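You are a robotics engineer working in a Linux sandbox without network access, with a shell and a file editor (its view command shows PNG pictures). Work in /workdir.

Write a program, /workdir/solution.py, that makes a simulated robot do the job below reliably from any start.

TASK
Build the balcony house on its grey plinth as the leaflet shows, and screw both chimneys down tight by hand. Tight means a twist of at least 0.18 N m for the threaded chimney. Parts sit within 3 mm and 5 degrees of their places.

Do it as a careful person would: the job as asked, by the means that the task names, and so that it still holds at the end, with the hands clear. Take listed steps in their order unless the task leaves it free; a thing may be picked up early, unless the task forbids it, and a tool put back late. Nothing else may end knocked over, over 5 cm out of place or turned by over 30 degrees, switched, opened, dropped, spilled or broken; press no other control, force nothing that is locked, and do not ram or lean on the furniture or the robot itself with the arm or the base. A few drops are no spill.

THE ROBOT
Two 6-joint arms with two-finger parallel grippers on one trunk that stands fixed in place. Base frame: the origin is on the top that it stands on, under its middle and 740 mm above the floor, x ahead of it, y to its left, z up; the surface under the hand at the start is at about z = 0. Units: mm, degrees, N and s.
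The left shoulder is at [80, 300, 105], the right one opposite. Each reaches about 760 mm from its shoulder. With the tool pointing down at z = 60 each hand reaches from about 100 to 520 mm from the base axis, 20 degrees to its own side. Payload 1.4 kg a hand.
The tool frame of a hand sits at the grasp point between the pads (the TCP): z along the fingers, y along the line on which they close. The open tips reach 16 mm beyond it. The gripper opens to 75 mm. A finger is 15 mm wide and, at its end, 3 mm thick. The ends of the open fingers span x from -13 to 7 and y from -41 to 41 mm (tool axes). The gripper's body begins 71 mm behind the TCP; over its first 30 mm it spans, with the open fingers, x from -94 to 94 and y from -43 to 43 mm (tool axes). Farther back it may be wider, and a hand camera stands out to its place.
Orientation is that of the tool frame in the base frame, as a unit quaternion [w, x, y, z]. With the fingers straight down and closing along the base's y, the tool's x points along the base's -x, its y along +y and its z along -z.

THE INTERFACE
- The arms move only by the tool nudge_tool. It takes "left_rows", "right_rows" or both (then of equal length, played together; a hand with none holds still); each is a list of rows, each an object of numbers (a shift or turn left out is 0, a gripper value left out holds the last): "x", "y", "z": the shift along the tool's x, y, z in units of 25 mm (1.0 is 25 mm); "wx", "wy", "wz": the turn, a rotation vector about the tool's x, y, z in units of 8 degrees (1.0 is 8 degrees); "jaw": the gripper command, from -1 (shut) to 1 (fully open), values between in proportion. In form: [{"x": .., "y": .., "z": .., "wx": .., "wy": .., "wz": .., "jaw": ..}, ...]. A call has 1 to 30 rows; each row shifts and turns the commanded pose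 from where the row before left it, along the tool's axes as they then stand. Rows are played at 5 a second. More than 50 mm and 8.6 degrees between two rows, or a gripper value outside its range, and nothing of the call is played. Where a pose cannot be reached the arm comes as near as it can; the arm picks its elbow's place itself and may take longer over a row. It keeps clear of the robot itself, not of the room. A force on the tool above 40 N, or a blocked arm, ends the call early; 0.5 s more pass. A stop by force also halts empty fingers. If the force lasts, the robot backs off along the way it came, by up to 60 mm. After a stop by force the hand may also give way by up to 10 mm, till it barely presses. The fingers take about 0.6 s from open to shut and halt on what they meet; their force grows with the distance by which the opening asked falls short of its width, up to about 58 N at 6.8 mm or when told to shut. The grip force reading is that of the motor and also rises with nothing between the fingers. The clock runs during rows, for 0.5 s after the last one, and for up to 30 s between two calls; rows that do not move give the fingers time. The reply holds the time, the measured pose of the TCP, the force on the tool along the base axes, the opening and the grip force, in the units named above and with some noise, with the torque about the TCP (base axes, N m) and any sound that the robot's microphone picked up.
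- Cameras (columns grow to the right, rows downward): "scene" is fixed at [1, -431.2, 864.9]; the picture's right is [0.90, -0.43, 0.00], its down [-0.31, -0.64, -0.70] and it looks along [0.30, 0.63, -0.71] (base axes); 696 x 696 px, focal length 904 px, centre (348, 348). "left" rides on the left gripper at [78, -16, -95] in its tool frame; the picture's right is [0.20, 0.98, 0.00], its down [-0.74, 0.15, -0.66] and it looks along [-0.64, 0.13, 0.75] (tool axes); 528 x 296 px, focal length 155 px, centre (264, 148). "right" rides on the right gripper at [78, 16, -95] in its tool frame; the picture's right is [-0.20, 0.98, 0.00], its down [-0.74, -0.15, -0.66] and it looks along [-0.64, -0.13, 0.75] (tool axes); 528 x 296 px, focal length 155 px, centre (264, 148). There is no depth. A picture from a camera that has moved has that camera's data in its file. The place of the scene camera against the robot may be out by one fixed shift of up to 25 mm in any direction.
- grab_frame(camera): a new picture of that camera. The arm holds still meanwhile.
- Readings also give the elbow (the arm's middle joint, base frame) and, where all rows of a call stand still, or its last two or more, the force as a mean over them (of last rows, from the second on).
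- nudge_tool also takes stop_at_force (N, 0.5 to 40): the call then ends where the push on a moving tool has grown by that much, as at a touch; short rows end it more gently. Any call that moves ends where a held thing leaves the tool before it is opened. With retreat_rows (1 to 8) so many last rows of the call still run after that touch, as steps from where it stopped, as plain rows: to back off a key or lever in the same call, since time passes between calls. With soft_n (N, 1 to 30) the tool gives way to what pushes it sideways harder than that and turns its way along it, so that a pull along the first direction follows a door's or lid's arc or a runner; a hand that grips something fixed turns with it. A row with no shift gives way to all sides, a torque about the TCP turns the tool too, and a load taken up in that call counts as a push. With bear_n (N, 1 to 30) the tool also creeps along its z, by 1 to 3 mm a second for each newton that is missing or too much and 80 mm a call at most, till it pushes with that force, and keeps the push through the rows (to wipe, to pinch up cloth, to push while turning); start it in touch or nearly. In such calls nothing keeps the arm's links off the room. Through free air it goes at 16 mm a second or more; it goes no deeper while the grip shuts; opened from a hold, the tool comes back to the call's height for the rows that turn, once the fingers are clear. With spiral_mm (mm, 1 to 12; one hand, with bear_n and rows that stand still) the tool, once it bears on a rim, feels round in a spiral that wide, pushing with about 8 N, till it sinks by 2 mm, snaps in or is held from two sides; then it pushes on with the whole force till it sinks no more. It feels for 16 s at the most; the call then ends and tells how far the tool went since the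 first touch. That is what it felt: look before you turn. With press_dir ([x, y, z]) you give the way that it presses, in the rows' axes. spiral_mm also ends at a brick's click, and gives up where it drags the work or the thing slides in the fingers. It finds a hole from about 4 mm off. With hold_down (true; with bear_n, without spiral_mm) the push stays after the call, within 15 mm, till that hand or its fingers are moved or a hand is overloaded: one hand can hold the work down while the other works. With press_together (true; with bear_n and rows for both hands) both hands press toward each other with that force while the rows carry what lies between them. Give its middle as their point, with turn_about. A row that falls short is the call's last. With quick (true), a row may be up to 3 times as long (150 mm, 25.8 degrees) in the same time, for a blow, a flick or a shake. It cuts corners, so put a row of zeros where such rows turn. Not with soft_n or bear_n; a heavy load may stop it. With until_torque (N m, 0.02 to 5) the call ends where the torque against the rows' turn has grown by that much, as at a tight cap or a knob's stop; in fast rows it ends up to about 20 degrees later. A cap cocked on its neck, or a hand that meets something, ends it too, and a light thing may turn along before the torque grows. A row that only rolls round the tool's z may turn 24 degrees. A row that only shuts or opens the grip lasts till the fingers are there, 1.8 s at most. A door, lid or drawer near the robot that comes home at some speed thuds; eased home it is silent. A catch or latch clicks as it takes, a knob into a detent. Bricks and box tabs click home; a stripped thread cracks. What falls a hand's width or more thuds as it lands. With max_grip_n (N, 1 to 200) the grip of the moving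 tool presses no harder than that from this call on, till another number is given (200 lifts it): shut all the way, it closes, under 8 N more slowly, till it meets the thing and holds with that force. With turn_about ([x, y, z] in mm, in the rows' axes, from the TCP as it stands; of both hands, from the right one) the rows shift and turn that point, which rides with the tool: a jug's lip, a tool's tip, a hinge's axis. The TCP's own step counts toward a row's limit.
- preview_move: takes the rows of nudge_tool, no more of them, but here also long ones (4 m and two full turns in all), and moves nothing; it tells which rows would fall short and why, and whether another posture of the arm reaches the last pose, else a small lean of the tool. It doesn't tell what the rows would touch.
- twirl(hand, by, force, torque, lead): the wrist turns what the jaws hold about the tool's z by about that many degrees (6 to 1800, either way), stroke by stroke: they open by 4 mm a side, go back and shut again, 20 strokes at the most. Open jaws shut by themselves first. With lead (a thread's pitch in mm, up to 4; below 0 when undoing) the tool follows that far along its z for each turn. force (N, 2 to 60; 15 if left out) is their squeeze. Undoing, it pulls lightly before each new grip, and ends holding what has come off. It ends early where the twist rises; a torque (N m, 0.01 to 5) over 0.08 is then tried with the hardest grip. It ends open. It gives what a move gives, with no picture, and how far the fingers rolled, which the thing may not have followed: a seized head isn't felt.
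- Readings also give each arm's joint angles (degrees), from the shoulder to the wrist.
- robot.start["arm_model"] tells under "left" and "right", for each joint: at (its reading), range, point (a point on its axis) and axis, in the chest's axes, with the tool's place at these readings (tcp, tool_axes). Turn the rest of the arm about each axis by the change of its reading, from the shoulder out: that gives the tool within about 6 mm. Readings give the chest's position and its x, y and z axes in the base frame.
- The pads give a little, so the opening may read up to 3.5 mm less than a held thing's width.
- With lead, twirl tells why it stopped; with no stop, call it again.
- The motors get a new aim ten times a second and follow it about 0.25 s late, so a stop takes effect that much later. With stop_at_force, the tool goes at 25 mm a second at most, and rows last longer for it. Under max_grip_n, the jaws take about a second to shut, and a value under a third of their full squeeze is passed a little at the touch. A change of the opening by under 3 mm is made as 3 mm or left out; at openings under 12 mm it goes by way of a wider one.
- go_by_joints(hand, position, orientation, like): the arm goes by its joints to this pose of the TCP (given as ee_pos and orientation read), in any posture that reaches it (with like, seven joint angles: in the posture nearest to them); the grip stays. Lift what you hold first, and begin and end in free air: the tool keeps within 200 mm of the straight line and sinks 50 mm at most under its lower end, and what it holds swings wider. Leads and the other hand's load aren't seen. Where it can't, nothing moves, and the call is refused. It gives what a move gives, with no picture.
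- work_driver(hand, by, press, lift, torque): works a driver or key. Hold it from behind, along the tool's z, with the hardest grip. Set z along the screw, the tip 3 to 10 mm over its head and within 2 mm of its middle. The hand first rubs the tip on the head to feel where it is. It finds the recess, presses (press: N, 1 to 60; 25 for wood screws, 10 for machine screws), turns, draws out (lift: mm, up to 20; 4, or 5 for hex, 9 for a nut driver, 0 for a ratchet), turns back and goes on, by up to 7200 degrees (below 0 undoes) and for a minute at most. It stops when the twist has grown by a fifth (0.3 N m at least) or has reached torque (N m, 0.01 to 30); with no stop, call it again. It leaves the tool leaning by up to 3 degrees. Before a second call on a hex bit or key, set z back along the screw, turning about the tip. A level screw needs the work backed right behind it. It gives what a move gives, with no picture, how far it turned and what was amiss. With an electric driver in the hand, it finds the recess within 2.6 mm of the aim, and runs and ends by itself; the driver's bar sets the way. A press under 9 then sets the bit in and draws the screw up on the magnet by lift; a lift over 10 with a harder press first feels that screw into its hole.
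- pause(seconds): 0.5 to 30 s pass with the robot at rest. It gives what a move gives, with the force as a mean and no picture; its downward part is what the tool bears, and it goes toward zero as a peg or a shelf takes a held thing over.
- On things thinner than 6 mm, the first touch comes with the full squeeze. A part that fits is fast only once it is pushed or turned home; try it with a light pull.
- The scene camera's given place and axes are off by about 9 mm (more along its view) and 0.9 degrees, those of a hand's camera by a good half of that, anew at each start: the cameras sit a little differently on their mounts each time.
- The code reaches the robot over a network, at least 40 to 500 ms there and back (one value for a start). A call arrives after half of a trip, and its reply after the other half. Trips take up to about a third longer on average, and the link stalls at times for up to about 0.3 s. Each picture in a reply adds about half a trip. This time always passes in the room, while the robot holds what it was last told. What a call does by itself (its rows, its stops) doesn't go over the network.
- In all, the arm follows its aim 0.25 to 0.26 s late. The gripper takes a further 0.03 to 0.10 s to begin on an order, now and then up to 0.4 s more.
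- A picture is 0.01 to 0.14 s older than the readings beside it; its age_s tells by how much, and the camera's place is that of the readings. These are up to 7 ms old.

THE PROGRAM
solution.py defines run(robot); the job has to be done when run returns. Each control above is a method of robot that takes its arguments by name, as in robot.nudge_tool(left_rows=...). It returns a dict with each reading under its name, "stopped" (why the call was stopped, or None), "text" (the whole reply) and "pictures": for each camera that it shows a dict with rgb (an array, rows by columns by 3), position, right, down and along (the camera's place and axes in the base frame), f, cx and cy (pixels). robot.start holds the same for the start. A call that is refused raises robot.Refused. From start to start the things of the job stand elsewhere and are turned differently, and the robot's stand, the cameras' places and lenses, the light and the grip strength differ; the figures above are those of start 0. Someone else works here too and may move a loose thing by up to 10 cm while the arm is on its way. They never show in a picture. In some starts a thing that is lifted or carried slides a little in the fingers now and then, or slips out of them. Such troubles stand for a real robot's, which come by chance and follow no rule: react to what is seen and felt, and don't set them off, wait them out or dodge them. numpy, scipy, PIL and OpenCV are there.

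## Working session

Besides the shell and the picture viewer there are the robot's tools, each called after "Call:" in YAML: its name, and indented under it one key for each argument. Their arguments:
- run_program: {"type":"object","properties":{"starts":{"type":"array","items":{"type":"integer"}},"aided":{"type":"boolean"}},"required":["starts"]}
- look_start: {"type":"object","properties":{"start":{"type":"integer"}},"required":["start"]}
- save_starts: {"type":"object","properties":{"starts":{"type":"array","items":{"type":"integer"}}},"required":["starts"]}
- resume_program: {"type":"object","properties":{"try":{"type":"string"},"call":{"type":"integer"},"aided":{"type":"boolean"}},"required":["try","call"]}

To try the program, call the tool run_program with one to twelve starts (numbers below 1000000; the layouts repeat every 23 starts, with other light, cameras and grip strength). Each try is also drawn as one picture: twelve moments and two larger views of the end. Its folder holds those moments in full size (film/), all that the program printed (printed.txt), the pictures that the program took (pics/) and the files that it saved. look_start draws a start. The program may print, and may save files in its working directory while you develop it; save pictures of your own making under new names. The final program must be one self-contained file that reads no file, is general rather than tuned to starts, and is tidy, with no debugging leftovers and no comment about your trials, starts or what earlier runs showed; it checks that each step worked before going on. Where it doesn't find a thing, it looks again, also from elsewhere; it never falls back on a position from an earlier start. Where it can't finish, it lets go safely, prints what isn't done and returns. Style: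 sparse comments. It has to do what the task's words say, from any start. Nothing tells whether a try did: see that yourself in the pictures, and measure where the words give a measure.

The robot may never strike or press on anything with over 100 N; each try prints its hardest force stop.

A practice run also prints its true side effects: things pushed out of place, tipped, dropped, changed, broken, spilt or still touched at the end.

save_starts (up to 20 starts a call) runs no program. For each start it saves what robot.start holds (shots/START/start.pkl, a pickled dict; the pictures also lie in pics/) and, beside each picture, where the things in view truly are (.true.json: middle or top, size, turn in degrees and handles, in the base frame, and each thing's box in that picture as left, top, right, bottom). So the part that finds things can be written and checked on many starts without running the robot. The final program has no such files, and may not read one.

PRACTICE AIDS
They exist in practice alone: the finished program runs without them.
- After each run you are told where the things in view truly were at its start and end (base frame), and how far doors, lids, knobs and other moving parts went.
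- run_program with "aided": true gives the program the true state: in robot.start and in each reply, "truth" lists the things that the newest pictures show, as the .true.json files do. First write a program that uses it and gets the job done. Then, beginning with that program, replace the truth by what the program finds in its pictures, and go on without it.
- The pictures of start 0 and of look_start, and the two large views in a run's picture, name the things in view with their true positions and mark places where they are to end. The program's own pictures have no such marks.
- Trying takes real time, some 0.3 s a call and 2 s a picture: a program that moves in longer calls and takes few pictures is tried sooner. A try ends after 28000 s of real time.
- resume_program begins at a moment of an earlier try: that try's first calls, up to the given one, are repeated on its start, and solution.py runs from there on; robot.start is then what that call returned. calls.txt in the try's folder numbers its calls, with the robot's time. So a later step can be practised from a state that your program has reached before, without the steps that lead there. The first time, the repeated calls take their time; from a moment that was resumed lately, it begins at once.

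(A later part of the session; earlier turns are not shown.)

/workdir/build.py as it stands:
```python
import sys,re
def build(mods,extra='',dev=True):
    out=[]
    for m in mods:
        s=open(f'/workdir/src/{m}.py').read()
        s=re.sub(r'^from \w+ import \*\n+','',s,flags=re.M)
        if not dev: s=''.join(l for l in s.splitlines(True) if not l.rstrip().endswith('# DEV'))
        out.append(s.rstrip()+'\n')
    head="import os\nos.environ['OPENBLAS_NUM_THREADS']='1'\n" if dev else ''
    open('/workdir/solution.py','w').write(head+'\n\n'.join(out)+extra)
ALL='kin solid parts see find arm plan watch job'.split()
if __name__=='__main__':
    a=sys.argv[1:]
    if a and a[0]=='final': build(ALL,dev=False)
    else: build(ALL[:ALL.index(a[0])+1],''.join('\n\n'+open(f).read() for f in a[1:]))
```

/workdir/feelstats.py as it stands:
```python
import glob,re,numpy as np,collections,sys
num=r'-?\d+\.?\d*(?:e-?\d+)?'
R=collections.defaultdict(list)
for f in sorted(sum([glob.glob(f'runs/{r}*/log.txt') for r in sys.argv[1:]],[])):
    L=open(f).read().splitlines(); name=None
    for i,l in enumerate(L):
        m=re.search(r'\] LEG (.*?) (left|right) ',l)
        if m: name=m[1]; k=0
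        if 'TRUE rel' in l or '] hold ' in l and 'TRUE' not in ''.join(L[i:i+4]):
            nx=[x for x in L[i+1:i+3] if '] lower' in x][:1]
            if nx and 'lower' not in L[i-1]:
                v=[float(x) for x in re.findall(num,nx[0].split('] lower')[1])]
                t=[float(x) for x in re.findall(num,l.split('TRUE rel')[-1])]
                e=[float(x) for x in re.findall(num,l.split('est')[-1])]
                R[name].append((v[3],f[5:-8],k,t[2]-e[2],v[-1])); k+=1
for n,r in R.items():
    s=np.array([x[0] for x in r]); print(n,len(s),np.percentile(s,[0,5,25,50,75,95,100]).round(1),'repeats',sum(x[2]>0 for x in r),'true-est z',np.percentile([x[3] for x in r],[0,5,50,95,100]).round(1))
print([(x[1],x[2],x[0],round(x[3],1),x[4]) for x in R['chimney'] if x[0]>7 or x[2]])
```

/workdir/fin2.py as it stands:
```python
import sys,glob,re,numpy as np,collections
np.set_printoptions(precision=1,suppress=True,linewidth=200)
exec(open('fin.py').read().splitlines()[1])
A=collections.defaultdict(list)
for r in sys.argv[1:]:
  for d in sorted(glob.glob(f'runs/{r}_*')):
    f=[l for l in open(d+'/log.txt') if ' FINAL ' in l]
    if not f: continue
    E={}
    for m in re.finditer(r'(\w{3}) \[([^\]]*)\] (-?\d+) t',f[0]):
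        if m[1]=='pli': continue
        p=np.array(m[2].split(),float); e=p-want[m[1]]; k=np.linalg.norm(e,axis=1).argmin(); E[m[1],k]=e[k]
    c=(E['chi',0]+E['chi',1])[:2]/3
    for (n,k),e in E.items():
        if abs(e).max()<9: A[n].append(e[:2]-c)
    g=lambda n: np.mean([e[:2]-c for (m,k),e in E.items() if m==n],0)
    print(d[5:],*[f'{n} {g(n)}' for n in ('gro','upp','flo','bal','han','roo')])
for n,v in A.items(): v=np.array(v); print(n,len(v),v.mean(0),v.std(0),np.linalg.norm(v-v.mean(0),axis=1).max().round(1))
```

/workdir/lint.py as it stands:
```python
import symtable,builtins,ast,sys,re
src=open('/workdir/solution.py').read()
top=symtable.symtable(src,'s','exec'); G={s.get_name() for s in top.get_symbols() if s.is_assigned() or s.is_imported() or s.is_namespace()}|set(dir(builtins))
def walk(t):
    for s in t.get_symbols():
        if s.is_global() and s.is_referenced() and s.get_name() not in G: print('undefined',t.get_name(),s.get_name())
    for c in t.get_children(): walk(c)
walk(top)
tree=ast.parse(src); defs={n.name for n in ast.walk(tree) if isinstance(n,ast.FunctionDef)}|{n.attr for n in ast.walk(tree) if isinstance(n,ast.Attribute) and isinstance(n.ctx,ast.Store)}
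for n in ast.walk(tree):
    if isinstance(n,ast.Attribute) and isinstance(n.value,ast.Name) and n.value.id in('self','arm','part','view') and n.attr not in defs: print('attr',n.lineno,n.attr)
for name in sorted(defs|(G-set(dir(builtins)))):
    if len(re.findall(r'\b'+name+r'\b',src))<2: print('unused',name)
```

Call:
run_program:
  starts: [126,136,137,138,139,140,141,142,143,144,145,146]
  aided: true

```text
start 126: the program ran to its end; ended at 1321 s after 807 calls; force stops 0; side effects: none; picture: runs/036_start126/film.png
truly, at the start (base frame, mm): house plinth middle [395.0, 221.0, 106.0], turned -94.0 degrees; ground storey middle [298.0, 590.0, 35.0], turned -19.0 degrees; balcony floor middle [213.0, 417.0, 9.0], turned -128.0 degrees; upper storey middle [454.0, 362.0, 36.0], turned 6.0 degrees; tiled roof middle [526.0, 562.0, 18.0], turned -157.0 degrees; house door middle [430.0, -5.0, 38.0], turned -90.0 degrees; balcony shutter middle [430.0, 53.0, 38.0], turned -90.0 degrees; balcony shutter middle [430.0, -63.0, 38.0], turned -90.0 degrees; baluster middle [532.0, -83.0, 20.0], turned -13.0 degrees; baluster middle [511.0, 153.0, 20.0], turned -146.0 degrees; baluster middle [392.0, 103.0, 20.0], turned 26.0 degrees; baluster middle [314.0, 84.0, 20.0], turned 88.0 degrees; handrail middle [228.0, 129.0, 6.0], turned 96.0 degrees; threaded chimney middle [295.0, 269.0, 15.0], turned 133.0 degrees; threaded chimney middle [290.0, 185.0, 15.0], turned -165.0 degrees; bus bumper middle [407.0, -286.0, 7.0], turned -90.0 degrees
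truly, at the end (base frame, mm): house plinth middle [412.0, 222.0, 106.0], turned -157.0 degrees; ground storey middle [423.0, 195.0, 55.0], turned -158.0 degrees; balcony floor middle [415.0, 216.0, 99.0], turned -157.0 degrees; upper storey middle [423.0, 196.0, 133.0], turned -157.0 degrees; tiled roof middle [423.0, 195.0, 187.0], turned -157.0 degrees; house door middle [417.0, 209.0, 57.0], turned -158.0 degrees; balcony shutter middle [445.0, 221.0, 133.0], turned -157.0 degrees; balcony shutter middle [388.0, 198.0, 133.0], turned -157.0 degrees; baluster middle [350.0, 229.0, 118.0], turned 43.0 degrees; baluster middle [450.0, 271.0, 118.0], turned 104.0 degrees; baluster middle [417.0, 257.0, 118.0], turned -4.0 degrees; baluster middle [383.0, 243.0, 118.0], turned 137.0 degrees; handrail middle [400.0, 251.0, 135.0], turned -157.0 degrees; threaded chimney middle [381.0, 179.0, 220.0], turned 147.0 degrees; threaded chimney middle [465.0, 213.0, 220.0], turned 161.0 degrees; bus chassis middle [215.0, -480.0, 19.0], turned -90.0 degrees
The house is built and both chimneys are tight.

start 136: the program ran to its end; ended at 1275 s after 861 calls; force stops 0; side effects: none; picture: runs/036_start136/film.png
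truly, at the start (base frame, mm): house plinth middle [413.0, 201.0, 106.0], turned -176.0 degrees; ground storey middle [199.0, 516.0, 35.0], turned 80.0 degrees; balcony floor middle [376.0, 398.0, 9.0], turned -87.0 degrees; upper storey middle [547.0, 550.0, 36.0], turned 112.0 degrees; tiled roof middle [391.0, 596.0, 18.0], turned 111.0 degrees; house door middle [430.0, -5.0, 38.0], turned -90.0 degrees; balcony shutter middle [430.0, 53.0, 38.0], turned -90.0 degrees; balcony shutter middle [430.0, -63.0, 38.0], turned -90.0 degrees; baluster middle [293.0, 12.0, 20.0], turned -14.0 degrees; baluster middle [482.0, 82.0, 20.0], turned 43.0 degrees; baluster middle [349.0, -130.0, 20.0], turned -22.0 degrees; baluster middle [455.0, -109.0, 20.0], turned -92.0 degrees; handrail middle [169.0, 228.0, 6.0], turned 86.0 degrees; threaded chimney middle [289.0, 289.0, 15.0], turned -142.0 degrees; threaded chimney middle [245.0, 195.0, 15.0], turned -22.0 degrees; bus bumper middle [407.0, -286.0, 7.0], turned -90.0 degrees
truly, at the end (base frame, mm): house plinth middle [385.0, 191.0, 106.0], turned -163.0 degrees; ground storey middle [393.0, 165.0, 55.0], turned -164.0 degrees; balcony floor middle [386.0, 186.0, 99.0], turned -164.0 degrees; upper storey middle [393.0, 166.0, 133.0], turned -164.0 degrees; tiled roof middle [393.0, 165.0, 187.0], turned 17.0 degrees; house door middle [389.0, 179.0, 57.0], turned -164.0 degrees; balcony shutter middle [418.0, 189.0, 133.0], turned -164.0 degrees; balcony shutter middle [361.0, 172.0, 133.0], turned -164.0 degrees; baluster middle [393.0, 226.0, 118.0], turned -118.0 degrees; baluster middle [428.0, 237.0, 118.0], turned 51.0 degrees; baluster middle [324.0, 206.0, 118.0], turned 57.0 degrees; baluster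 middle [359.0, 217.0, 118.0], turned -43.0 degrees; handrail middle [376.0, 221.0, 135.0], turned -164.0 degrees; threaded chimney middle [436.0, 177.0, 220.0], turned -116.0 degrees; threaded chimney middle [349.0, 152.0, 220.0], turned -84.0 degrees
The house is built and both chimneys are tight.

start 137: the program ran to its end; ended at 1082 s after 854 calls; force stops 0; side effects: none; picture: runs/036_start137/film.png
truly, at the start (base frame, mm): house plinth middle [425.0, 123.0, 106.0], turned 16.0 degrees; ground storey middle [89.0, 445.0, 35.0], turned 130.0 degrees; balcony floor middle [314.0, 325.0, 9.0], turned -86.0 degrees; upper storey middle [426.0, 319.0, 36.0], turned -107.0 degrees; tiled roof middle [368.0, 531.0, 18.0], turned -90.0 degrees; house door middle [430.0, -105.0, 38.0], turned -90.0 degrees; balcony shutter middle [430.0, -47.0, 38.0], turned -90.0 degrees; balcony shutter middle [430.0, -163.0, 38.0], turned -90.0 degrees; baluster middle [309.0, -164.0, 20.0], turned 96.0 degrees; baluster middle [275.0, 69.0, 20.0], turned -6.0 degrees; baluster middle [492.0, -78.0, 20.0], turned -165.0 degrees; baluster middle [513.0, -145.0, 20.0], turned -69.0 degrees; handrail middle [453.0, -2.0, 6.0], turned -7.0 degrees; threaded chimney middle [216.0, 144.0, 15.0], turned 125.0 degrees; threaded chimney middle [285.0, 206.0, 15.0], turned 13.0 degrees; bus roof middle [380.0, -305.0, 13.0], turned 0.0 degrees
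truly, at the end (base frame, mm): house plinth middle [425.0, 140.0, 106.0], turned -68.0 degrees; ground storey middle [451.0, 150.0, 55.0], turned -68.0 degrees; balcony floor middle [431.0, 142.0, 99.0], turned -68.0 degrees; upper storey middle [451.0, 150.0, 133.0], turned -68.0 degrees; tiled roof middle [452.0, 150.0, 187.0], turned 112.0 degrees; house door middle [437.0, 143.0, 57.0], turned -68.0 degrees; balcony shutter middle [426.0, 171.0, 133.0], turned -68.0 degrees; balcony shutter middle [449.0, 116.0, 133.0], turned -68.0 degrees; baluster middle [416.0, 77.0, 118.0], turned 106.0 degrees; baluster middle [376.0, 178.0, 118.0], turned -7.0 degrees; baluster middle [390.0, 144.0, 118.0], turned 178.0 degrees; baluster middle [403.0, 111.0, 118.0], turned -83.0 degrees; handrail middle [396.0, 128.0, 135.0], turned -68.0 degrees; threaded chimney middle [468.0, 109.0, 220.0], turned 57.0 degrees; threaded chimney middle [434.0, 192.0, 220.0], turned -73.0 degrees; bus chassis middle [215.0, -580.0, 19.0], turned -90.0 degrees
Setback: the roof is not where it was
The house is built and both chimneys are tight.

start 138: the program ran to its end; ended at 983 s after 786 calls; force stops 0; side effects: none; picture: runs/036_start138/film.png
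truly, at the start (base frame, mm): house plinth middle [428.0, 203.0, 106.0], turned 176.0 degrees; ground storey middle [123.0, 483.0, 35.0], turned 105.0 degrees; balcony floor middle [238.0, 409.0, 9.0], turned -92.0 degrees; upper storey middle [452.0, 362.0, 36.0], turned -54.0 degrees; tiled roof middle [484.0, 558.0, 18.0], turned -113.0 degrees; house door middle [430.0, -5.0, 38.0], turned -90.0 degrees; balcony shutter middle [430.0, 53.0, 38.0], turned -90.0 degrees; balcony shutter middle [430.0, -63.0, 38.0], turned -90.0 degrees; baluster middle [303.0, 235.0, 20.0], turned -113.0 degrees; baluster middle [239.0, 127.0, 20.0], turned -104.0 degrees; baluster middle [501.0, 4.0, 20.0], turned 94.0 degrees; baluster middle [465.0, 81.0, 20.0], turned -96.0 degrees; handrail middle [160.0, 680.0, 6.0], turned -125.0 degrees; threaded chimney middle [216.0, 249.0, 15.0], turned 14.0 degrees; threaded chimney middle [298.0, 35.0, 15.0], turned -2.0 degrees; bus bumper middle [407.0, -286.0, 7.0], turned -90.0 degrees
truly, at the end (base frame, mm): house plinth middle [424.0, 189.0, 106.0], turned -166.0 degrees; ground storey middle [432.0, 162.0, 55.0], turned -167.0 degrees; balcony floor middle [426.0, 184.0, 99.0], turned -166.0 degrees; upper storey middle [431.0, 163.0, 133.0], turned -166.0 degrees; tiled roof middle [430.0, 162.0, 187.0], turned -166.0 degrees; house door middle [427.0, 177.0, 57.0], turned -167.0 degrees; balcony shutter middle [457.0, 185.0, 133.0], turned -166.0 degrees; balcony shutter middle [399.0, 171.0, 133.0], turned -166.0 degrees; baluster middle [434.0, 225.0, 118.0], turned -84.0 degrees; baluster middle [400.0, 216.0, 118.0], turned 151.0 degrees; baluster middle [469.0, 234.0, 118.0], turned -111.0 degrees; handrail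 middle [418.0, 221.0, 135.0], turned -166.0 degrees; threaded chimney middle [387.0, 151.0, 220.0], turned -80.0 degrees; threaded chimney middle [475.0, 172.0, 220.0], turned -31.0 degrees
The house is built and both chimneys are tight.

start 139: the program ran to its end; ended at 1256 s after 903 calls; force stops 0; side effects: none; picture: runs/036_start139/film.png
truly, at the start (base frame, mm): house plinth middle [384.0, -216.0, 106.0], turned -91.0 degrees; ground storey middle [114.0, -7.0, 35.0], turned 96.0 degrees; balcony floor middle [348.0, 7.0, 9.0], turned -92.0 degrees; upper storey middle [498.0, -169.0, 36.0], turned -94.0 degrees; tiled roof middle [513.0, 127.0, 18.0], turned 30.0 degrees; house door middle [430.0, -405.0, 38.0], turned -90.0 degrees; balcony shutter middle [430.0, -347.0, 38.0], turned -90.0 degrees; balcony shutter middle [430.0, -463.0, 38.0], turned -90.0 degrees; baluster middle [557.0, -494.0, 20.0], turned 163.0 degrees; baluster middle [497.0, -320.0, 20.0], turned -62.0 degrees; baluster middle [271.0, -176.0, 20.0], turned -49.0 degrees; baluster middle [605.0, -444.0, 20.0], turned 168.0 degrees; handrail middle [338.0, 185.0, 6.0], turned 119.0 degrees; threaded chimney middle [244.0, -223.0, 15.0], turned 150.0 degrees; threaded chimney middle [285.0, -363.0, 15.0], turned 92.0 degrees; lacquer tin middle [490.0, 345.0, 31.0], turned -90.0 degrees
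truly, at the end (base frame, mm): house plinth middle [396.0, -203.0, 106.0], turned -127.0 degrees; ground storey middle [419.0, -219.0, 55.0], turned -127.0 degrees; balcony floor middle [401.0, -207.0, 99.0], turned -127.0 degrees; upper storey middle [418.0, -219.0, 133.0], turned -127.0 degrees; tiled roof middle [418.0, -218.0, 187.0], turned 53.0 degrees; house door middle [406.0, -210.0, 57.0], turned -127.0 degrees; balcony shutter middle [423.0, -185.0, 133.0], turned -127.0 degrees; balcony shutter middle [388.0, -233.0, 133.0], turned -127.0 degrees; baluster middle [338.0, -227.0, 118.0], turned -131.0 degrees; baluster middle [382.0, -170.0, 118.0], turned -37.0 degrees; baluster middle [404.0, -141.0, 118.0], turned -50.0 degrees; baluster middle [360.0, -198.0, 118.0], turned -147.0 degrees; handrail middle [372.0, -184.0, 135.0], turned 52.0 degrees; threaded chimney middle [446.0, -184.0, 220.0], turned 52.0 degrees; threaded chimney middle [392.0, -256.0, 220.0], turned 47.0 degrees; bus bonnet middle [222.0, -605.0, 14.0], turned -90.0 degrees
Setback: a part has been moved
The house is built and both chimneys are tight.

start 140: the program ran to its end; ended at 1026 s after 788 calls; force stops 0; side effects: none; picture: runs/036_start140/film.png
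truly, at the start (base frame, mm): house plinth middle [363.0, 122.0, 106.0], turned -91.0 degrees; ground storey middle [254.0, 496.0, 35.0], turned -111.0 degrees; balcony floor middle [210.0, 302.0, 9.0], turned 161.0 degrees; upper storey middle [617.0, 406.0, 36.0], turned -43.0 degrees; tiled roof middle [409.0, 497.0, 18.0], turned -71.0 degrees; house door middle [430.0, -105.0, 38.0], turned -90.0 degrees; balcony shutter middle [430.0, -47.0, 38.0], turned -90.0 degrees; balcony shutter middle [430.0, -163.0, 38.0], turned -90.0 degrees; baluster middle [510.0, 141.0, 20.0], turned 120.0 degrees; baluster middle [378.0, 294.0, 20.0], turned 1.0 degrees; baluster middle [379.0, 11.0, 20.0], turned 159.0 degrees; baluster middle [318.0, 11.0, 20.0], turned -10.0 degrees; handrail middle [467.0, 245.0, 6.0], turned -98.0 degrees; threaded chimney middle [225.0, 13.0, 15.0], turned 13.0 degrees; threaded chimney middle [216.0, 85.0, 15.0], turned -97.0 degrees; bus roof middle [380.0, -305.0, 13.0], turned 0.0 degrees
truly, at the end (base frame, mm): house plinth middle [371.0, 137.0, 106.0], turned -71.0 degrees; ground storey middle [398.0, 146.0, 55.0], turned -71.0 degrees; balcony floor middle [378.0, 139.0, 99.0], turned -71.0 degrees; upper storey middle [397.0, 146.0, 133.0], turned -72.0 degrees; tiled roof middle [399.0, 146.0, 187.0], turned 109.0 degrees; house door middle [384.0, 142.0, 57.0], turned -71.0 degrees; balcony shutter middle [373.0, 170.0, 133.0], turned -72.0 degrees; balcony shutter middle [392.0, 114.0, 133.0], turned -72.0 degrees; baluster middle [360.0, 76.0, 118.0], turned 122.0 degrees; baluster middle [325.0, 178.0, 118.0], turned -178.0 degrees; baluster middle [348.0, 111.0, 118.0], turned 162.0 degrees; baluster middle [336.0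, 144.0, 118.0], turned 7.0 degrees; handrail middle [343.0, 127.0, 135.0], turned 109.0 degrees; threaded chimney middle [412.0, 104.0, 220.0], turned 62.0 degrees; threaded chimney middle [384.0, 189.0, 220.0], turned -117.0 degrees; bus chassis middle [215.0, -580.0, 19.0], turned -90.0 degrees
The house is built and both chimneys are tight.

start 141: the program ran to its end; ended at 1163 s after 797 calls; force stops 0; side effects: none; picture: runs/036_start141/film.png
truly, at the start (base frame, mm): house plinth middle [365.0, -190.0, 106.0], turned 2.0 degrees; ground storey middle [171.0, 199.0, 35.0], turned 72.0 degrees; balcony floor middle [268.0, 33.0, 9.0], turned 18.0 degrees; upper storey middle [479.0, 11.0, 36.0], turned -97.0 degrees; tiled roof middle [373.0, 252.0, 18.0], turned -73.0 degrees; house door middle [430.0, -405.0, 38.0], turned -90.0 degrees; balcony shutter middle [430.0, -347.0, 38.0], turned -90.0 degrees; balcony shutter middle [430.0, -463.0, 38.0], turned -90.0 degrees; baluster middle [299.0, -288.0, 20.0], turned -50.0 degrees; baluster middle [314.0, -343.0, 20.0], turned 97.0 degrees; baluster middle [509.0, -256.0, 20.0], turned 107.0 degrees; handrail middle [418.0, -13.0, 6.0], turned -90.0 degrees; threaded chimney middle [170.0, -194.0, 15.0], turned -61.0 degrees; threaded chimney middle [221.0, -168.0, 15.0], turned -138.0 degrees; lacquer tin middle [490.0, 345.0, 31.0], turned -90.0 degrees; lacquer tin middle [590.0, 330.0, 31.0], turned -90.0 degrees
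truly, at the end (base frame, mm): house plinth middle [385.0, -176.0, 106.0], turned -12.0 degrees; ground storey middle [392.0, -149.0, 55.0], turned -12.0 degrees; balcony floor middle [387.0, -172.0, 99.0], turned -12.0 degrees; upper storey middle [390.0, -150.0, 133.0], turned -12.0 degrees; tiled roof middle [390.0, -149.0, 187.0], turned 168.0 degrees; balcony shutter middle [358.0, -158.0, 133.0], turned -12.0 degrees; balcony shutter middle [416.0, -170.0, 133.0], turned -12.0 degrees; baluster middle [326.0, -198.0, 118.0], turned -116.0 degrees; baluster middle [361.0, -205.0, 118.0], turned -42.0 degrees; handrail middle [379.0, -209.0, 135.0], turned 168.0 degrees; threaded chimney middle [435.0, -158.0, 220.0], turned -19.0 degrees; threaded chimney middle [347.0, -140.0, 220.0], turned -96.0 degrees; bus bonnet middle [222.0, -605.0, 14.0], turned -90.0 degrees; wheel set middle [225.0, -688.0, 20.0], turned -90.0 degrees; wheel set middle [317.0, -688.0, 20.0], turned -90.0 degrees; bus roof middle [380.0, -605.0, 13.0], turned 0.0 degrees
The house is built and both chimneys are tight.

start 142: the program ran to its end; ended at 1316 s after 901 calls; force stops 0; side effects: none; picture: runs/036_start142/film.png
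truly, at the start (base frame, mm): house plinth middle [412.0, -196.0, 106.0], turned -105.0 degrees; ground storey middle [182.0, 181.0, 35.0], turned 90.0 degrees; balcony floor middle [296.0, 1.0, 9.0], turned -93.0 degrees; upper storey middle [470.0, 23.0, 36.0], turned -88.0 degrees; tiled roof middle [364.0, 216.0, 18.0], turned -112.0 degrees; house door middle [430.0, -405.0, 38.0], turned -90.0 degrees; balcony shutter middle [430.0, -347.0, 38.0], turned -90.0 degrees; balcony shutter middle [430.0, -463.0, 38.0], turned -90.0 degrees; baluster middle [277.0, -355.0, 20.0], turned 152.0 degrees; baluster middle [258.0, -182.0, 20.0], turned 43.0 degrees; baluster middle [319.0, -390.0, 6.0], turned -90.0 degrees; baluster middle [228.0, -251.0, 20.0], turned 45.0 degrees; handrail middle [416.0, 24.0, 6.0], turned 88.0 degrees; threaded chimney middle [161.0, -108.0, 15.0], turned 101.0 degrees; threaded chimney middle [218.0, -349.0, 15.0], turned -124.0 degrees; lacquer tin middle [490.0, 345.0, 31.0], turned -90.0 degrees
truly, at the end (base frame, mm): house plinth middle [386.0, -185.0, 106.0], turned -124.0 degrees; ground storey middle [410.0, -200.0, 55.0], turned -123.0 degrees; balcony floor middle [390.0, -189.0, 99.0], turned -123.0 degrees; upper storey middle [409.0, -201.0, 133.0], turned -124.0 degrees; tiled roof middle [409.0, -200.0, 187.0], turned -124.0 degrees; baluster middle [349.0, -183.0, 118.0], turned 44.0 degrees; baluster middle [330.0, -213.0, 118.0], turned 52.0 degrees; handrail middle [359.0, -167.0, 135.0], turned -123.0 degrees; threaded chimney middle [435.0, -163.0, 220.0], turned -32.0 degrees; threaded chimney middle [384.0, -238.0, 220.0], turned -84.0 degrees; bus bonnet middle [222.0, -605.0, 14.0], turned -90.0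 degrees; wheel set middle [225.0, -688.0, 20.0], turned -90.0 degrees; wheel set middle [317.0, -688.0, 20.0], turned -90.0 degrees; bus roof middle [380.0, -605.0, 13.0], turned 0.0 degrees; bus bumper middle [407.0, -686.0, 7.0], turned -90.0 degrees; bus chassis middle [215.0, -880.0, 19.0], turned -90.0 degrees
Setback: the baluster is not where it was
The house is built and both chimneys are tight.

start 143: the program ran to its end; ended at 1066 s after 783 calls; force stops 0; side effects: none; picture: runs/036_start143/film.png
truly, at the start (base frame, mm): house plinth middle [399.0, 206.0, 106.0], turned -90.0 degrees; ground storey middle [177.0, 405.0, 35.0], turned 67.0 degrees; balcony floor middle [348.0, 408.0, 9.0], turned 168.0 degrees; upper storey middle [291.0, 575.0, 36.0], turned 108.0 degrees; tiled roof middle [400.0, 605.0, 18.0], turned -90.0 degrees; house door middle [430.0, -5.0, 38.0], turned -90.0 degrees; balcony shutter middle [430.0, 53.0, 38.0], turned -90.0 degrees; balcony shutter middle [430.0, -63.0, 38.0], turned -90.0 degrees; baluster middle [478.0, 345.0, 20.0], turned -97.0 degrees; baluster middle [485.0, 85.0, 20.0], turned 100.0 degrees; baluster middle [251.0, 52.0, 20.0], turned 115.0 degrees; baluster middle [268.0, 171.0, 20.0], turned 40.0 degrees; handrail middle [504.0, 606.0, 6.0], turned -92.0 degrees; threaded chimney middle [181.0, 117.0, 15.0], turned 76.0 degrees; threaded chimney middle [292.0, 95.0, 15.0], turned 17.0 degrees; bus bumper middle [407.0, -286.0, 7.0], turned -90.0 degrees
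truly, at the end (base frame, mm): house plinth middle [398.0, 213.0, 106.0], turned -58.0 degrees; ground storey middle [421.0, 226.0, 55.0], turned -58.0 degrees; balcony floor middle [402.0, 215.0, 99.0], turned -58.0 degrees; upper storey middle [421.0, 227.0, 133.0], turned -58.0 degrees; tiled roof middle [422.0, 228.0, 187.0], turned 122.0 degrees; house door middle [409.0, 217.0, 57.0], turned -58.0 degrees; balcony shutter middle [393.0, 243.0, 133.0], turned -58.0 degrees; balcony shutter middle [425.0, 193.0, 133.0], turned -59.0 degrees; baluster middle [399.0, 150.0, 118.0], turned -132.0 degrees; baluster middle [361.0, 211.0, 118.0], turned 60.0 degrees; baluster middle [380.0, 180.0, 118.0], turned 126.0 degrees; baluster middle [342.0, 241.0, 118.0], turned 44.0 degrees; handrail middle [371.0, 196.0, 135.0], turned 122.0 degrees; threaded chimney middle [446.0, 189.0, 220.0], turned 158.0 degrees; threaded chimney middle [398.0, 266.0, 220.0], turned 27.0 degrees
The house is built and both chimneys are tight.

start 144: the program ran to its end; ended at 1362 s after 944 calls; force stops 0; side effects: none; picture: runs/036_start144/film.png
truly, at the start (base frame, mm): house plinth middle [409.0, 184.0, 106.0], turned -88.0 degrees; ground storey middle [156.0, 621.0, 35.0], turned -44.0 degrees; balcony floor middle [297.0, 469.0, 9.0], turned -96.0 degrees; upper storey middle [487.0, 542.0, 36.0], turned -100.0 degrees; tiled roof middle [343.0, 670.0, 18.0], turned 114.0 degrees; house door middle [430.0, -5.0, 38.0], turned -90.0 degrees; balcony shutter middle [430.0, 53.0, 38.0], turned -90.0 degrees; balcony shutter middle [430.0, -63.0, 38.0], turned -90.0 degrees; baluster middle [172.0, 196.0, 20.0], turned -152.0 degrees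; baluster middle [204.0, 169.0, 20.0], turned -171.0 degrees; baluster middle [508.0, 54.0, 20.0], turned -107.0 degrees; baluster middle [502.0, 111.0, 20.0], turned -91.0 degrees; handrail middle [473.0, 361.0, 6.0], turned -69.0 degrees; threaded chimney middle [257.0, 317.0, 15.0], turned -136.0 degrees; threaded chimney middle [313.0, 99.0, 15.0], turned -3.0 degrees; bus bumper middle [407.0, -286.0, 7.0], turned -90.0 degrees
truly, at the end (base frame, mm): house plinth middle [389.0, 205.0, 106.0], turned -58.0 degrees; ground storey middle [413.0, 220.0, 55.0], turned -58.0 degrees; balcony floor middle [394.0, 208.0, 99.0], turned -57.0 degrees; upper storey middle [413.0, 220.0, 133.0], turned -57.0 degrees; tiled roof middle [414.0, 220.0, 187.0], turned -57.0 degrees; house door middle [400.0, 211.0, 57.0], turned -58.0 degrees; balcony shutter middle [385.0, 236.0, 133.0], turned -57.0 degrees; balcony shutter middle [417.0, 186.0, 133.0], turned -57.0 degrees; baluster middle [392.0, 143.0, 118.0], turned 172.0 degrees; baluster middle [333.0, 234.0, 118.0], turned 95.0 degrees; baluster middle [372.0, 174.0, 118.0], turned -135.0 degrees; baluster middle [353.0, 203.0, 118.0], turned -165.0 degrees; handrail middle [362.0, 188.0, 135.0], turned -57.0 degrees; threaded chimney middle [389.0, 258.0, 220.0], turned 126.0 degrees; threaded chimney middle [437.0, 182.0, 220.0], turned -55.0 degrees
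The house is built and both chimneys are tight.

start 145: the program ran to its end; ended at 1221 s after 880 calls; force stops 0; side effects: none; picture: runs/036_start145/film.png
truly, at the start (base frame, mm): house plinth middle [378.0, -181.0, 106.0], turned 27.0 degrees; ground storey middle [237.0, 196.0, 35.0], turned 60.0 degrees; balcony floor middle [318.0, 7.0, 9.0], turned -90.0 degrees; upper storey middle [497.0, 75.0, 36.0], turned -177.0 degrees; tiled roof middle [379.0, 269.0, 18.0], turned 86.0 degrees; house door middle [430.0, -405.0, 38.0], turned -90.0 degrees; balcony shutter middle [430.0, -347.0, 38.0], turned -90.0 degrees; balcony shutter middle [430.0, -463.0, 38.0], turned -90.0 degrees; baluster middle [481.0, -514.0, 20.0], turned -62.0 degrees; baluster middle [225.0, -283.0, 20.0], turned -136.0 degrees; baluster middle [473.0, -359.0, 20.0], turned -126.0 degrees; baluster middle [556.0, -498.0, 20.0], turned 82.0 degrees; handrail middle [162.0, -131.0, 6.0], turned -78.0 degrees; threaded chimney middle [284.0, -338.0, 15.0], turned -21.0 degrees; lacquer tin middle [490.0, 345.0, 31.0], turned -90.0 degrees; leaflet middle [611.0, -237.0, 133.0], turned -94.0 degrees
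truly, at the end (base frame, mm): house plinth middle [380.0, -189.0, 106.0], turned -15.0 degrees; ground storey middle [387.0, -162.0, 55.0], turned -15.0 degrees; balcony floor middle [381.0, -183.0, 99.0], turned -15.0 degrees; upper storey middle [387.0, -162.0, 133.0], turned -15.0 degrees; tiled roof middle [387.0, -161.0, 187.0], turned -15.0 degrees; balcony shutter middle [411.0, -185.0, 133.0], turned -15.0 degrees; baluster middle [319.0, -205.0, 118.0], turned -166.0 degrees; handrail middle [371.0, -219.0, 135.0], turned 165.0 degrees; threaded chimney middle [344.0, -150.0, 220.0], turned -105.0 degrees; threaded chimney middle [431.0, -173.0, 220.0], turned -60.0 degrees; bus bonnet middle [222.0, -605.0, 14.0], turned -90.0 degrees; wheel set middle [225.0, -688.0, 20.0], turned -90.0 degrees; wheel set middle [317.0, -688.0, 20.0], turned -90.0 degrees; bus roof middle [380.0, -605.0, 13.0], turned 0.0 degrees; bus bumper middle [407.0, -686.0, 7.0], turned -90.0 degrees; bus chassis middle [215.0, -880.0, 19.0], turned -90.0 degrees
The house is built and both chimneys are tight.

start 146: the program ran to its end; ended at 1188 s after 776 calls; force stops 0; side effects: none; picture: runs/036_start146/film.png
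truly, at the start (base frame, mm): house plinth middle [412.0, 193.0, 106.0], turned -103.0 degrees; ground storey middle [275.0, 684.0, 35.0], turned 70.0 degrees; balcony floor middle [193.0, 438.0, 9.0], turned 67.0 degrees; upper storey middle [433.0, 419.0, 36.0], turned -94.0 degrees; tiled roof middle [546.0, 519.0, 18.0], turned -101.0 degrees; house door middle [430.0, -5.0, 38.0], turned -90.0 degrees; balcony shutter middle [430.0, 53.0, 38.0], turned -90.0 degrees; balcony shutter middle [430.0, -63.0, 38.0], turned -90.0 degrees; baluster middle [306.0, -124.0, 20.0], turned -75.0 degrees; baluster middle [292.0, 190.0, 20.0], turned 43.0 degrees; baluster middle [294.0, 90.0, 20.0], turned -150.0 degrees; handrail middle [211.0, 207.0, 6.0], turned 77.0 degrees; threaded chimney middle [137.0, 309.0, 15.0], turned 75.0 degrees; threaded chimney middle [282.0, 145.0, 15.0], turned 173.0 degrees; bus bumper middle [407.0, -286.0, 7.0], turned -90.0 degrees; wheel set middle [317.0, -288.0, 20.0], turned -90.0 degrees
truly, at the end (base frame, mm): house plinth middle [399.0, 213.0, 106.0], turned -57.0 degrees; ground storey middle [423.0, 229.0, 55.0], turned -57.0 degrees; balcony floor middle [404.0, 217.0, 99.0], turned -57.0 degrees; upper storey middle [423.0, 229.0, 133.0], turned -57.0 degrees; tiled roof middle [423.0, 229.0, 187.0], turned 123.0 degrees; house door middle [410.0, 220.0, 57.0], turned -57.0 degrees; balcony shutter middle [393.0, 246.0, 133.0], turned -57.0 degrees; balcony shutter middle [426.0, 195.0, 133.0], turned -57.0 degrees; baluster middle [403.0, 152.0, 118.0], turned -55.0 degrees; baluster middle [343.0, 242.0, 118.0], turned 13.0 degrees; baluster middle [363.0, 212.0, 118.0], turned -130.0 degrees; baluster middle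 [382.0, 182.0, 118.0], turned 72.0 degrees; handrail middle [373.0, 196.0, 135.0], turned 123.0 degrees; threaded chimney middle [447.0, 191.0, 220.0], turned 165.0 degrees; threaded chimney middle [398.0, 266.0, 220.0], turned 126.0 degrees; wheel set middle [317.0, -288.0, 20.0], turned -90.0 degrees
The house is built and both chimneys are tight.
```

```bash
cd /workdir; cat fin.py; python fin.py 036 2>&1 | tail -30; python fin2.py 036 2>&1 | tail -20; python feelstats.py 036 | tail -20
```

```text
import sys,glob,re,numpy as np
want={'gro':[(0,27.7,54.7)],'flo':[(0,5.5,98.6)],'upp':[(0,27.7,132.5)],'roo':[(0,28,186.5)],'doo':[(0,12.5,56.5)],'shu':[(30,12.5,133),(-30,12.5,133)],'bal':[(x,-32,117.5) for x in(-54,-18,18,54)],'han':[(0,-32,135)],'chi':[(45,28,220),(-45,28,220)]}
for d in sorted(glob.glob(f'runs/{sys.argv[1]}_*')):
    L=open(d+'/log.txt').read().splitlines(); f=[l for l in L if ' FINAL ' in l]
    out=[]; n=set()
    if f:
        for m in re.finditer(r'(\w{3}) \[([^\]]*)\] (-?\d+) t',f[0]):
            if m[1]=='pli': continue
            p=np.array(m[2].split(),float); e=np.linalg.norm(p-want[m[1]],axis=1); n.add((m[1],e.argmin()))
            a=0 if m[1] in('bal','chi') else abs((int(m[3])+90)%180-90) if m[1] in ('roo','han','doo','shu') else abs(int(m[3]))
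            out.append((e.min(),a,m[1],int(m[3])))
    st=[l for l in L if ' stroke ' in l]; tw=[re.findall(r'\[([^\]]*)\]',l)[1].split()[-3:] for l in st]
    print(d[5:],len(n),'worst %.1f %s'%(max(out)[0],max(out)[2]) if out else '','ang',max(o[1] for o in out) if out else '', 'flipped',[o[2] for o in out if o[2] in('doo','shu') and abs(o[3])>90],[ (l.split()[4],t) for l,t in zip(st,tw) if float(t[-1])>0.25],'thuds',sum('thud' in l for l in L),'crack',sum('crack' in l for l in L))
036_start126 14 worst 1.8 bal ang 1 flipped [] [('1457.6', ['0.29', '0.28', '0.43']), ('1464.29', ['0.24', '0.32', '0.32'])] thuds 0 crack 0
036_start136 14 worst 2.0 shu ang 1 flipped [] [('1456.93', ['0.25', '0.26', '0.41']), ('1459.8', ['0.3', '0.29', '0.36'])] thuds 0 crack 0
036_start137 14 worst 1.8 doo ang 0 flipped [] [('1476.8', ['0.26', '0.3', '0.59']), ('1465.32', ['0.31', '0.27', '0.42'])] thuds 0 crack 0
036_start138 14 worst 2.0 han ang 1 flipped [] [('1461.88', ['0.27', '0.32', '0.47']), ('1466.91', ['0.25', '0.31', '0.32'])] thuds 0 crack 0
036_start139 14 worst 2.0 roo ang 1 flipped [] [('1453.43', ['0.2', '0.41', '0.45']), ('1456.63', ['0.2', '0.27', '0.46'])] thuds 0 crack 0
036_start140 14 worst 2.3 han ang 1 flipped [] [('1462.28', ['0.18', '0.32', '0.47']), ('1456.12', ['0.2', '0.25', '0.43'])] thuds 0 crack 0
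036_start141 14 worst 2.1 bal ang 0 flipped [] [('1452.91', ['0.15', '0.3', '0.37']), ('1459.12', ['0.25', '0.31', '0.5'])] thuds 0 crack 0
036_start142 14 worst 1.9 bal ang 1 flipped [] [('1458.09', ['0.26', '0.27', '0.42']), ('1462.81', ['0.31', '0.27', '0.49'])] thuds 0 crack 0
036_start143 14 worst 2.7 doo ang 1 flipped [] [('1470.14', ['0.27', '0.34', '0.45']), ('1463.15', ['0.3', '0.29', '0.37'])] thuds 0 crack 0
036_start144 14 worst 1.8 bal ang 1 flipped [] [('1461.05', ['0.21', '0.39', '0.41']), ('1452.75', ['0.21', '0.27', '0.42'])] thuds 0 crack 0
036_start145 14 worst 2.0 bal ang 0 flipped [] [('1467.64', ['0.3', '0.28', '0.38']), ('1457.7', ['0.14', '0.26', '0.38'])] thuds 0 crack 0
036_start146 14 worst 2.3 bal ang 0 flipped [] [('1461.37', ['0.28', '0.24', '0.45']), ('1456.15', ['0.18', '0.23', '0.41'])] thuds 0 crack 0
036_start136 gro [-0.4 -0.2] upp [-0.7 -1.2] flo [ 0.1 -0.1] bal [-0.7  0.5] han [-0.6  1. ] roo [-0.4 -0.5]
036_start137 gro [0.5 0.2] upp [0.5 0.2] flo [0.4 0.8] bal [0.8 0.6] han [0.3 0.6] roo [0.8 0.8]
036_start138 gro [-1.1  0.2] upp [-0.4 -1. ] flo [-0.6 -0.4] bal [-0.7 -0.7] han [-1.8 -0.7] roo [ 0.8 -0.6]
036_start139 gro [-0.9 -0.1] upp [-0.3 -0.9] flo [0.4 0.5] bal [0.1 0.2] han [-0.5  1. ] roo [-1.1 -1.8]
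036_start140 gro [0.4 0.4] upp [ 0.1 -0.6] flo [0.5 1.4] bal [-0.   1.2] han [0.4 1.9] roo [0.7 1. ]
036_start141 gro [1.  0.4] upp [-0.7 -1. ] flo [ 0.9 -1. ] bal [ 0.3 -1.2] han [ 0.8 -1.3] roo [-0.9 -0.4]
036_start142 gro [-0.8  0.5] upp [0.6 0.2] flo [ 1.3 -0. ] bal [ 0.9 -0.1] han [ 0.4 -0.5] roo [-0.2 -0.6]
036_start143 gro [ 0.9 -1.3] upp [ 0.  -0.8] flo [ 0.1 -1. ] bal [-0.  -0.6] han [-0.2  0.1] roo [-0.3  0.3]
036_start144 gro [0.  0.4] upp [0.  0.4] flo [0.1 0.1] bal [-0.   0.6] han [ 0.1 -0.1] roo [0.5 0.9]
036_start145 gro [-0.3 -0.2] upp [-0.3 -0.2] flo [-0.7  0.2] bal [-1.3  0.5] han [-1.   0.3] roo [-0.6  0.5]
036_start146 gro [-0.2  1. ] upp [-0.2  1. ] flo [-0.5  0.8] bal [-0.8  1.2] han [0.2 0.8] roo [-0.2  0.7]
gro 12 [-0.   0.2] [0.7 0.6] 1.8
flo 12 [0.1 0.2] [0.6 0.7] 1.4
upp 12 [-0.1 -0.3] [0.4 0.7] 1.3
roo 12 [-0.   0.1] [0.6 0.8] 2.2
doo 12 [0.3 0. ] [0.8 0.8] 2.2
shu 24 [-0.1 -0.3] [1.1 0.8] 1.9
bal 48 [-0.1  0.3] [0.7 0.9] 2.3
han 12 [-0.2  0.3] [0.7 0.8] 1.9
chi 24 [0.  0.1] [0.2 0.4] 1.1
ground storey 23 [-3.7 -2.5 -1.4  0.8  3.2  7.7  8.4] repeats 2 true-est z [-1.6 -1.4 -0.4  0.   0.2]
door 12 [-1.4 -1.1  0.6  1.5  2.1  3.2  3.7] repeats 0 true-est z [-0.3 -0.3  0.1  0.9  1.1]
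floor 17 [-1.8 -1.7 -1.2  0.4  2.2  2.5  2.6] repeats 0 true-est z [-1.  -0.8 -0.   0.1  0.7]
upper storey 21 [-3.3 -2.2 -1.3  0.2  2.6  3.2  3.4] repeats 0 true-est z [-1.7 -1.1  0.   0.   0.5]
shutter 28 [-2.  -1.3 -0.3  0.7  1.8  9.2  9.9] repeats 4 true-est z [-0.5 -0.4  0.2  0.9  1.1]
baluster 66 [-0.6 -0.3  0.5  1.6  7.9  9.2 10.3] repeats 18 true-est z [-1.  -0.8  0.5  1.2  2. ]
handrail 13 [1.8 2.  2.3 2.5 2.8 3.2 3.4] repeats 0 true-est z [-0.1 -0.   0.6  1.3  1.6]
roof 13 [-2.5 -1.9 -0.9 -0.4  0.4  3.9  7.8] repeats 1 true-est z [-1.2 -1.2 -0.8  0.4  0.5]
chimney 40 [3.7 6.2 6.6 7.  8.8 9.6 9.7] repeats 15 true-est z [-1.1 -0.9 -0.3  0.5  0.5]
[('036_start126', 0, 9.39, -0.7, 3.9), ('036_start126', 1, 6.65, 0.1, 3.1), ('036_start126', 0, 8.7, -0.6, 2.7), ('036_start126', 1, 6.66, -0.3, 2.7), ('036_start136', 0, 8.63, 0.3, 3.0), ('036_start136', 1, 6.79, -0.5, 4.1), ('036_start136', 0, 7.07, -0.8, 3.7), ('036_start137', 0, 8.45, 0.4, 3.3), ('036_start137', 1, 6.81, -0.2, 2.7), ('036_start137', 0, 8.98, -0.5, 2.5), ('036_start137', 1, 7.26, -0.8, 3.5), ('036_start138', 0, 7.48, -1.1, 2.9), ('036_start138', 0, 7.41, -0.4, 4.2), ('036_start139', 0, 8.46, -0.5, 2.3), ('036_start139', 1, 6.7, -0.4, 2.8), ('036_start142', 0, 9.0, -0.4, 3.0), ('036_start142', 1, 6.58, -0.1, 2.5), ('036_start144', 0, 9.28, 0.1, 2.9), ('036_start144', 1, 9.61, -0.8, 3.6), ('036_start144', 2, 9.34, -0.2, 3.3), ('036_start144', 3, 6.91, -0.9, 2.2), ('036_start145', 0, 9.74, -0.5, 3.1), ('036_start145', 1, 8.56, -0.1, 4.1), ('036_start145', 2, 9.02, -0.5, 2.9), ('036_start145', 3, 9.68, -0.6, 2.5), ('036_start145', 4, 6.84, -0.5, 4.0), ('036_start145', 0, 9.02, 0.2, 4.1), ('036_start145', 1, 6.77, -0.3, 4.0)]
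```

```bash
cd /workdir && for d in runs/036_*; do echo $d $(grep -c unsure $d/log.txt) $(grep -c SETBACK $d/log.txt); grep "stroke" $d/log.txt | awk '{print}' | grep -E "0\.(2[5-9]|3|4)" | cut -c1-140 | tail -2; done
```

```text
runs/036_start126 0 0
[789 1290s cpu79] stroke 1384.04 23.1 [0.05 0.04 0.04 0.03 0.08] [ 0.6   0.53 -0.29]
[798 1304s cpu79] stroke 1464.29 22.9 [0.04 0.03 0.08 0.   0.2  0.24 0.32 0.32] [-0.79  3.66  0.41]
runs/036_start136 3 0
[842 1246s cpu71] stroke 1380.25 23.0 [0.02 0.07 0.03 0.06 0.03] [ 0.52 -1.6  -0.82]
[852 1260s cpu71] stroke 1459.8 23.0 [ 0.03  0.06  0.03 -0.09  0.21  0.3   0.29  0.36] [-1.35  2.24  0.33]
runs/036_start137 0 1
[834 1052s cpu80] stroke 1389.9 22.8 [0.04 0.06 0.06 0.02 0.02] [-0.63  0.41  1.21]
[844 1065s cpu80] stroke 1465.32 22.8 [ 0.06  0.02  0.02 -0.03  0.19  0.31  0.27  0.42] [-1.05 -0.02  0.64]
runs/036_start138 0 0
[769 961s cpu74] stroke 1434.3 22.9 [0.03 0.04 0.03 0.09] [-0.12 -2.22 -0.25]
[777 970s cpu74] stroke 1466.91 23.0 [ 0.03  0.04  0.03  0.09 -0.09  0.25  0.31  0.32] [0.5  0.12 0.14]
runs/036_start139 0 1
[864 1186s cpu85] stroke 1027.24 22.8 [0.04] [ 0.25 -0.66  1.4 ]
[895 1241s cpu85] stroke 1456.63 23.0 [ 0.03  0.04  0.06  0.05 -0.06  0.2   0.27  0.46] [-0.35 -0.71  0.67]
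runs/036_start140 0 0
[764 988s cpu64] stroke 1300.42 23.0 [0.02 0.05 0.06 0.04] [-0.46 -0.79  0.2 ]
[780 1010s cpu64] stroke 1456.12 23.0 [ 0.05  0.06  0.04  0.04 -0.07  0.2   0.25  0.43] [-0.72 -0.37 -0.15]
runs/036_start141 0 0
[765 1100s cpu70] stroke 1127.14 22.9 [0.   0.02] [-0.05 -0.35  0.07]
[789 1147s cpu70] stroke 1459.12 23.2 [ 0.05  0.06  0.05 -0.16  0.19  0.25  0.31  0.5 ] [-0.25 -0.63  0.25]
runs/036_start142 0 1
[879 1276s cpu81] stroke 1299.82 22.9 [0.05 0.08 0.06 0.04] [-0.18 -0.31 -1.29]
[893 1300s cpu82] stroke 1462.81 22.9 [ 0.06  0.04  0.05 -0.15  0.18  0.31  0.27  0.49] [-2.29  2.31 -1.03]
runs/036_start143 2 0
[760 1029s cpu93] stroke 1298.95 22.8 [-0.01  0.01  0.02  0.08] [-0.5   0.04 -0.33]
[775 1051s cpu93] stroke 1463.15 23.1 [ 0.02  0.08  0.01 -0.1   0.18  0.3   0.29  0.37] [-1.01 -1.11  0.01]
runs/036_start144 0 0
[926 1332s cpu145] stroke 1391.16 23.0 [0.08 0.01 0.04 0.06 0.08] [ 0.52 -0.57 -0.49]
[935 1344s cpu145] stroke 1452.75 23.0 [ 0.01  0.04  0.06  0.08 -0.04  0.21  0.27  0.42] [-0.18 -0.2   0.5 ]
runs/036_start145 3 0
[864 1196s cpu61] stroke 1400.3 23.0 [ 0.07  0.05 -0.01  0.04  0.04] [ 1.15 -0.23 -0.07]
[872 1208s cpu61] stroke 1457.7 23.0 [ 0.05 -0.01  0.04  0.04 -0.06  0.14  0.26  0.38] [ 1.18 -0.59 -0.54]
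runs/036_start146 0 0
[759 1160s cpu73] stroke 1388.26 22.9 [0.06 0.02 0.05 0.02 0.05] [ 0.35 -0.69 -1.49]
[768 1173s cpu73] stroke 1456.15 23.0 [ 0.02  0.05  0.02  0.05 -0.05  0.18  0.23  0.41] [ 0.32 -0.95  0.48]
```

```bash
cd /workdir && python build.py final && python lint.py; wc solution.py; grep -n -E "DEV|log\(|snap\(|open\(|pickle|truth|dbg" solution.py | head; cp solution.py old/solution_037.py; cp -r src old/src_037; sed -n 1,60p solution.py; grep -n "#" solution.py
```

```text
  2570  16362 129621 solution.py
406:    return np.log(rgb + np.float32(8)) @ OPPONENT.T
630:        odds = np.log(view.paints(lookup(view.rgb, uv))[paints, np.arange(len(uv))] + 0.05)
import collections
import contextlib
import functools
import itertools
import math

import cv2
import numpy as np
from scipy.sparse import coo_matrix
from scipy.sparse.csgraph import dijkstra
from scipy.spatial import cKDTree
from scipy.spatial.transform import Rotation

# ---------------------------------------------------------------- poses and arm kinematics

SIDE = {"left": 1.0, "right": -1.0}
BOTH = (-1, 1)
UP = np.array([0.0, 0.0, 1.0])
LOW = np.array([-148.0, -88.0, 2.0, -88.0, 2.0, -118.0])
HIGH = np.array([173.0, 118.0, 175.0, 88.0, 178.0, 118.0])
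UPPER, FORE, FORE_BEND, WRIST = 264.0, 252.24, 13.76, 74.05
HAND = np.array([44.0, 0.0, 166.3])
RANDOM = np.random.default_rng(1)


def norm(v):
    return np.sqrt(np.square(v).sum(-1))


def unit(v):
    return np.asarray(v, float) / (norm(v)[..., None] + 1e-12)


def wrap(a, period=360.0):
    return (a + period / 2) % period - period / 2


def heading(v):
    return np.degrees(np.arctan2(v[..., 1], v[..., 0]))


def rot(v):
    return Rotation.from_rotvec(v.reshape(-1, 3), degrees=True).as_matrix().reshape(v.shape + (3,))


def rotvec(R):
    return Rotation.from_matrix(R).as_rotvec(degrees=True)


def turn(axis, degrees):
    a = np.radians(degrees)
    i, j = (axis + 1) % 3, (axis + 2) % 3
    T = np.zeros(np.shape(a) + (4, 4))
    T[..., axis, axis] = T[..., 3, 3] = 1
    T[..., i, i] = T[..., j, j] = np.cos(a)
    T[..., j, i], T[..., i, j] = np.sin(a), -np.sin(a)
    return T


rx, ry, rz = (functools.partial(turn, axis) for axis in range(3))
14:# ---------------------------------------------------------------- poses and arm kinematics
161:# ---------------------------------------------------------------- solids
286:# ---------------------------------------------------------------- the kit and the robot's body
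337:# Sections of a finger from its tip back: z, least x, inner and outer y.
341:# Capsules round the arm: frame, two ends, radius.
368:# ---------------------------------------------------------------- pictures and model fitting
371:# Log colours against the table's: lightness and its spread, hue, saturation, its change with
372:# lightness, its spread, and the spread across the hue.
673:# ---------------------------------------------------------------- finding things
849:    if part.name == "handrail":  # alike on both sides, and nearly so one hole along
905:# ---------------------------------------------------------------- finding a fallen part, however it lies
1016:# ---------------------------------------------------------------- the arms
1018:# True less read: joint zeros, sag per N m, the camera's mount, the foot's place, joint 1's play.
1175:# ---------------------------------------------------------------- clearance, grasps and routes
1187:# Ways to take a grasp: its tilt out of true, and the play of the open fingers.
1190:# So far from an arm's foot and so skew to it, the house can be reached from its end and its front.
1208:# Where the pads may meet on a part: point, closing axis, width, cost. Between two frames a finger would wedge.
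1221:# More of them, for a part that has fallen over or is hard to get at.
1237:# Let go in the first attitude, a part drops into the second.
1240:# The leaflet's order. A part has its seat on a host, meets its guide at entry above the seat,
1241:# and is let go at release above it.
1749:# ---------------------------------------------------------------- looking and calibrating
2055:# ---------------------------------------------------------------- handling parts
2242:# ---------------------------------------------------------------- the job
2245:# A held chimney looks so much nearer to the hand's camera than it is.
2248:# The balusters can lean so far in their holes, and take the handrail along.
```

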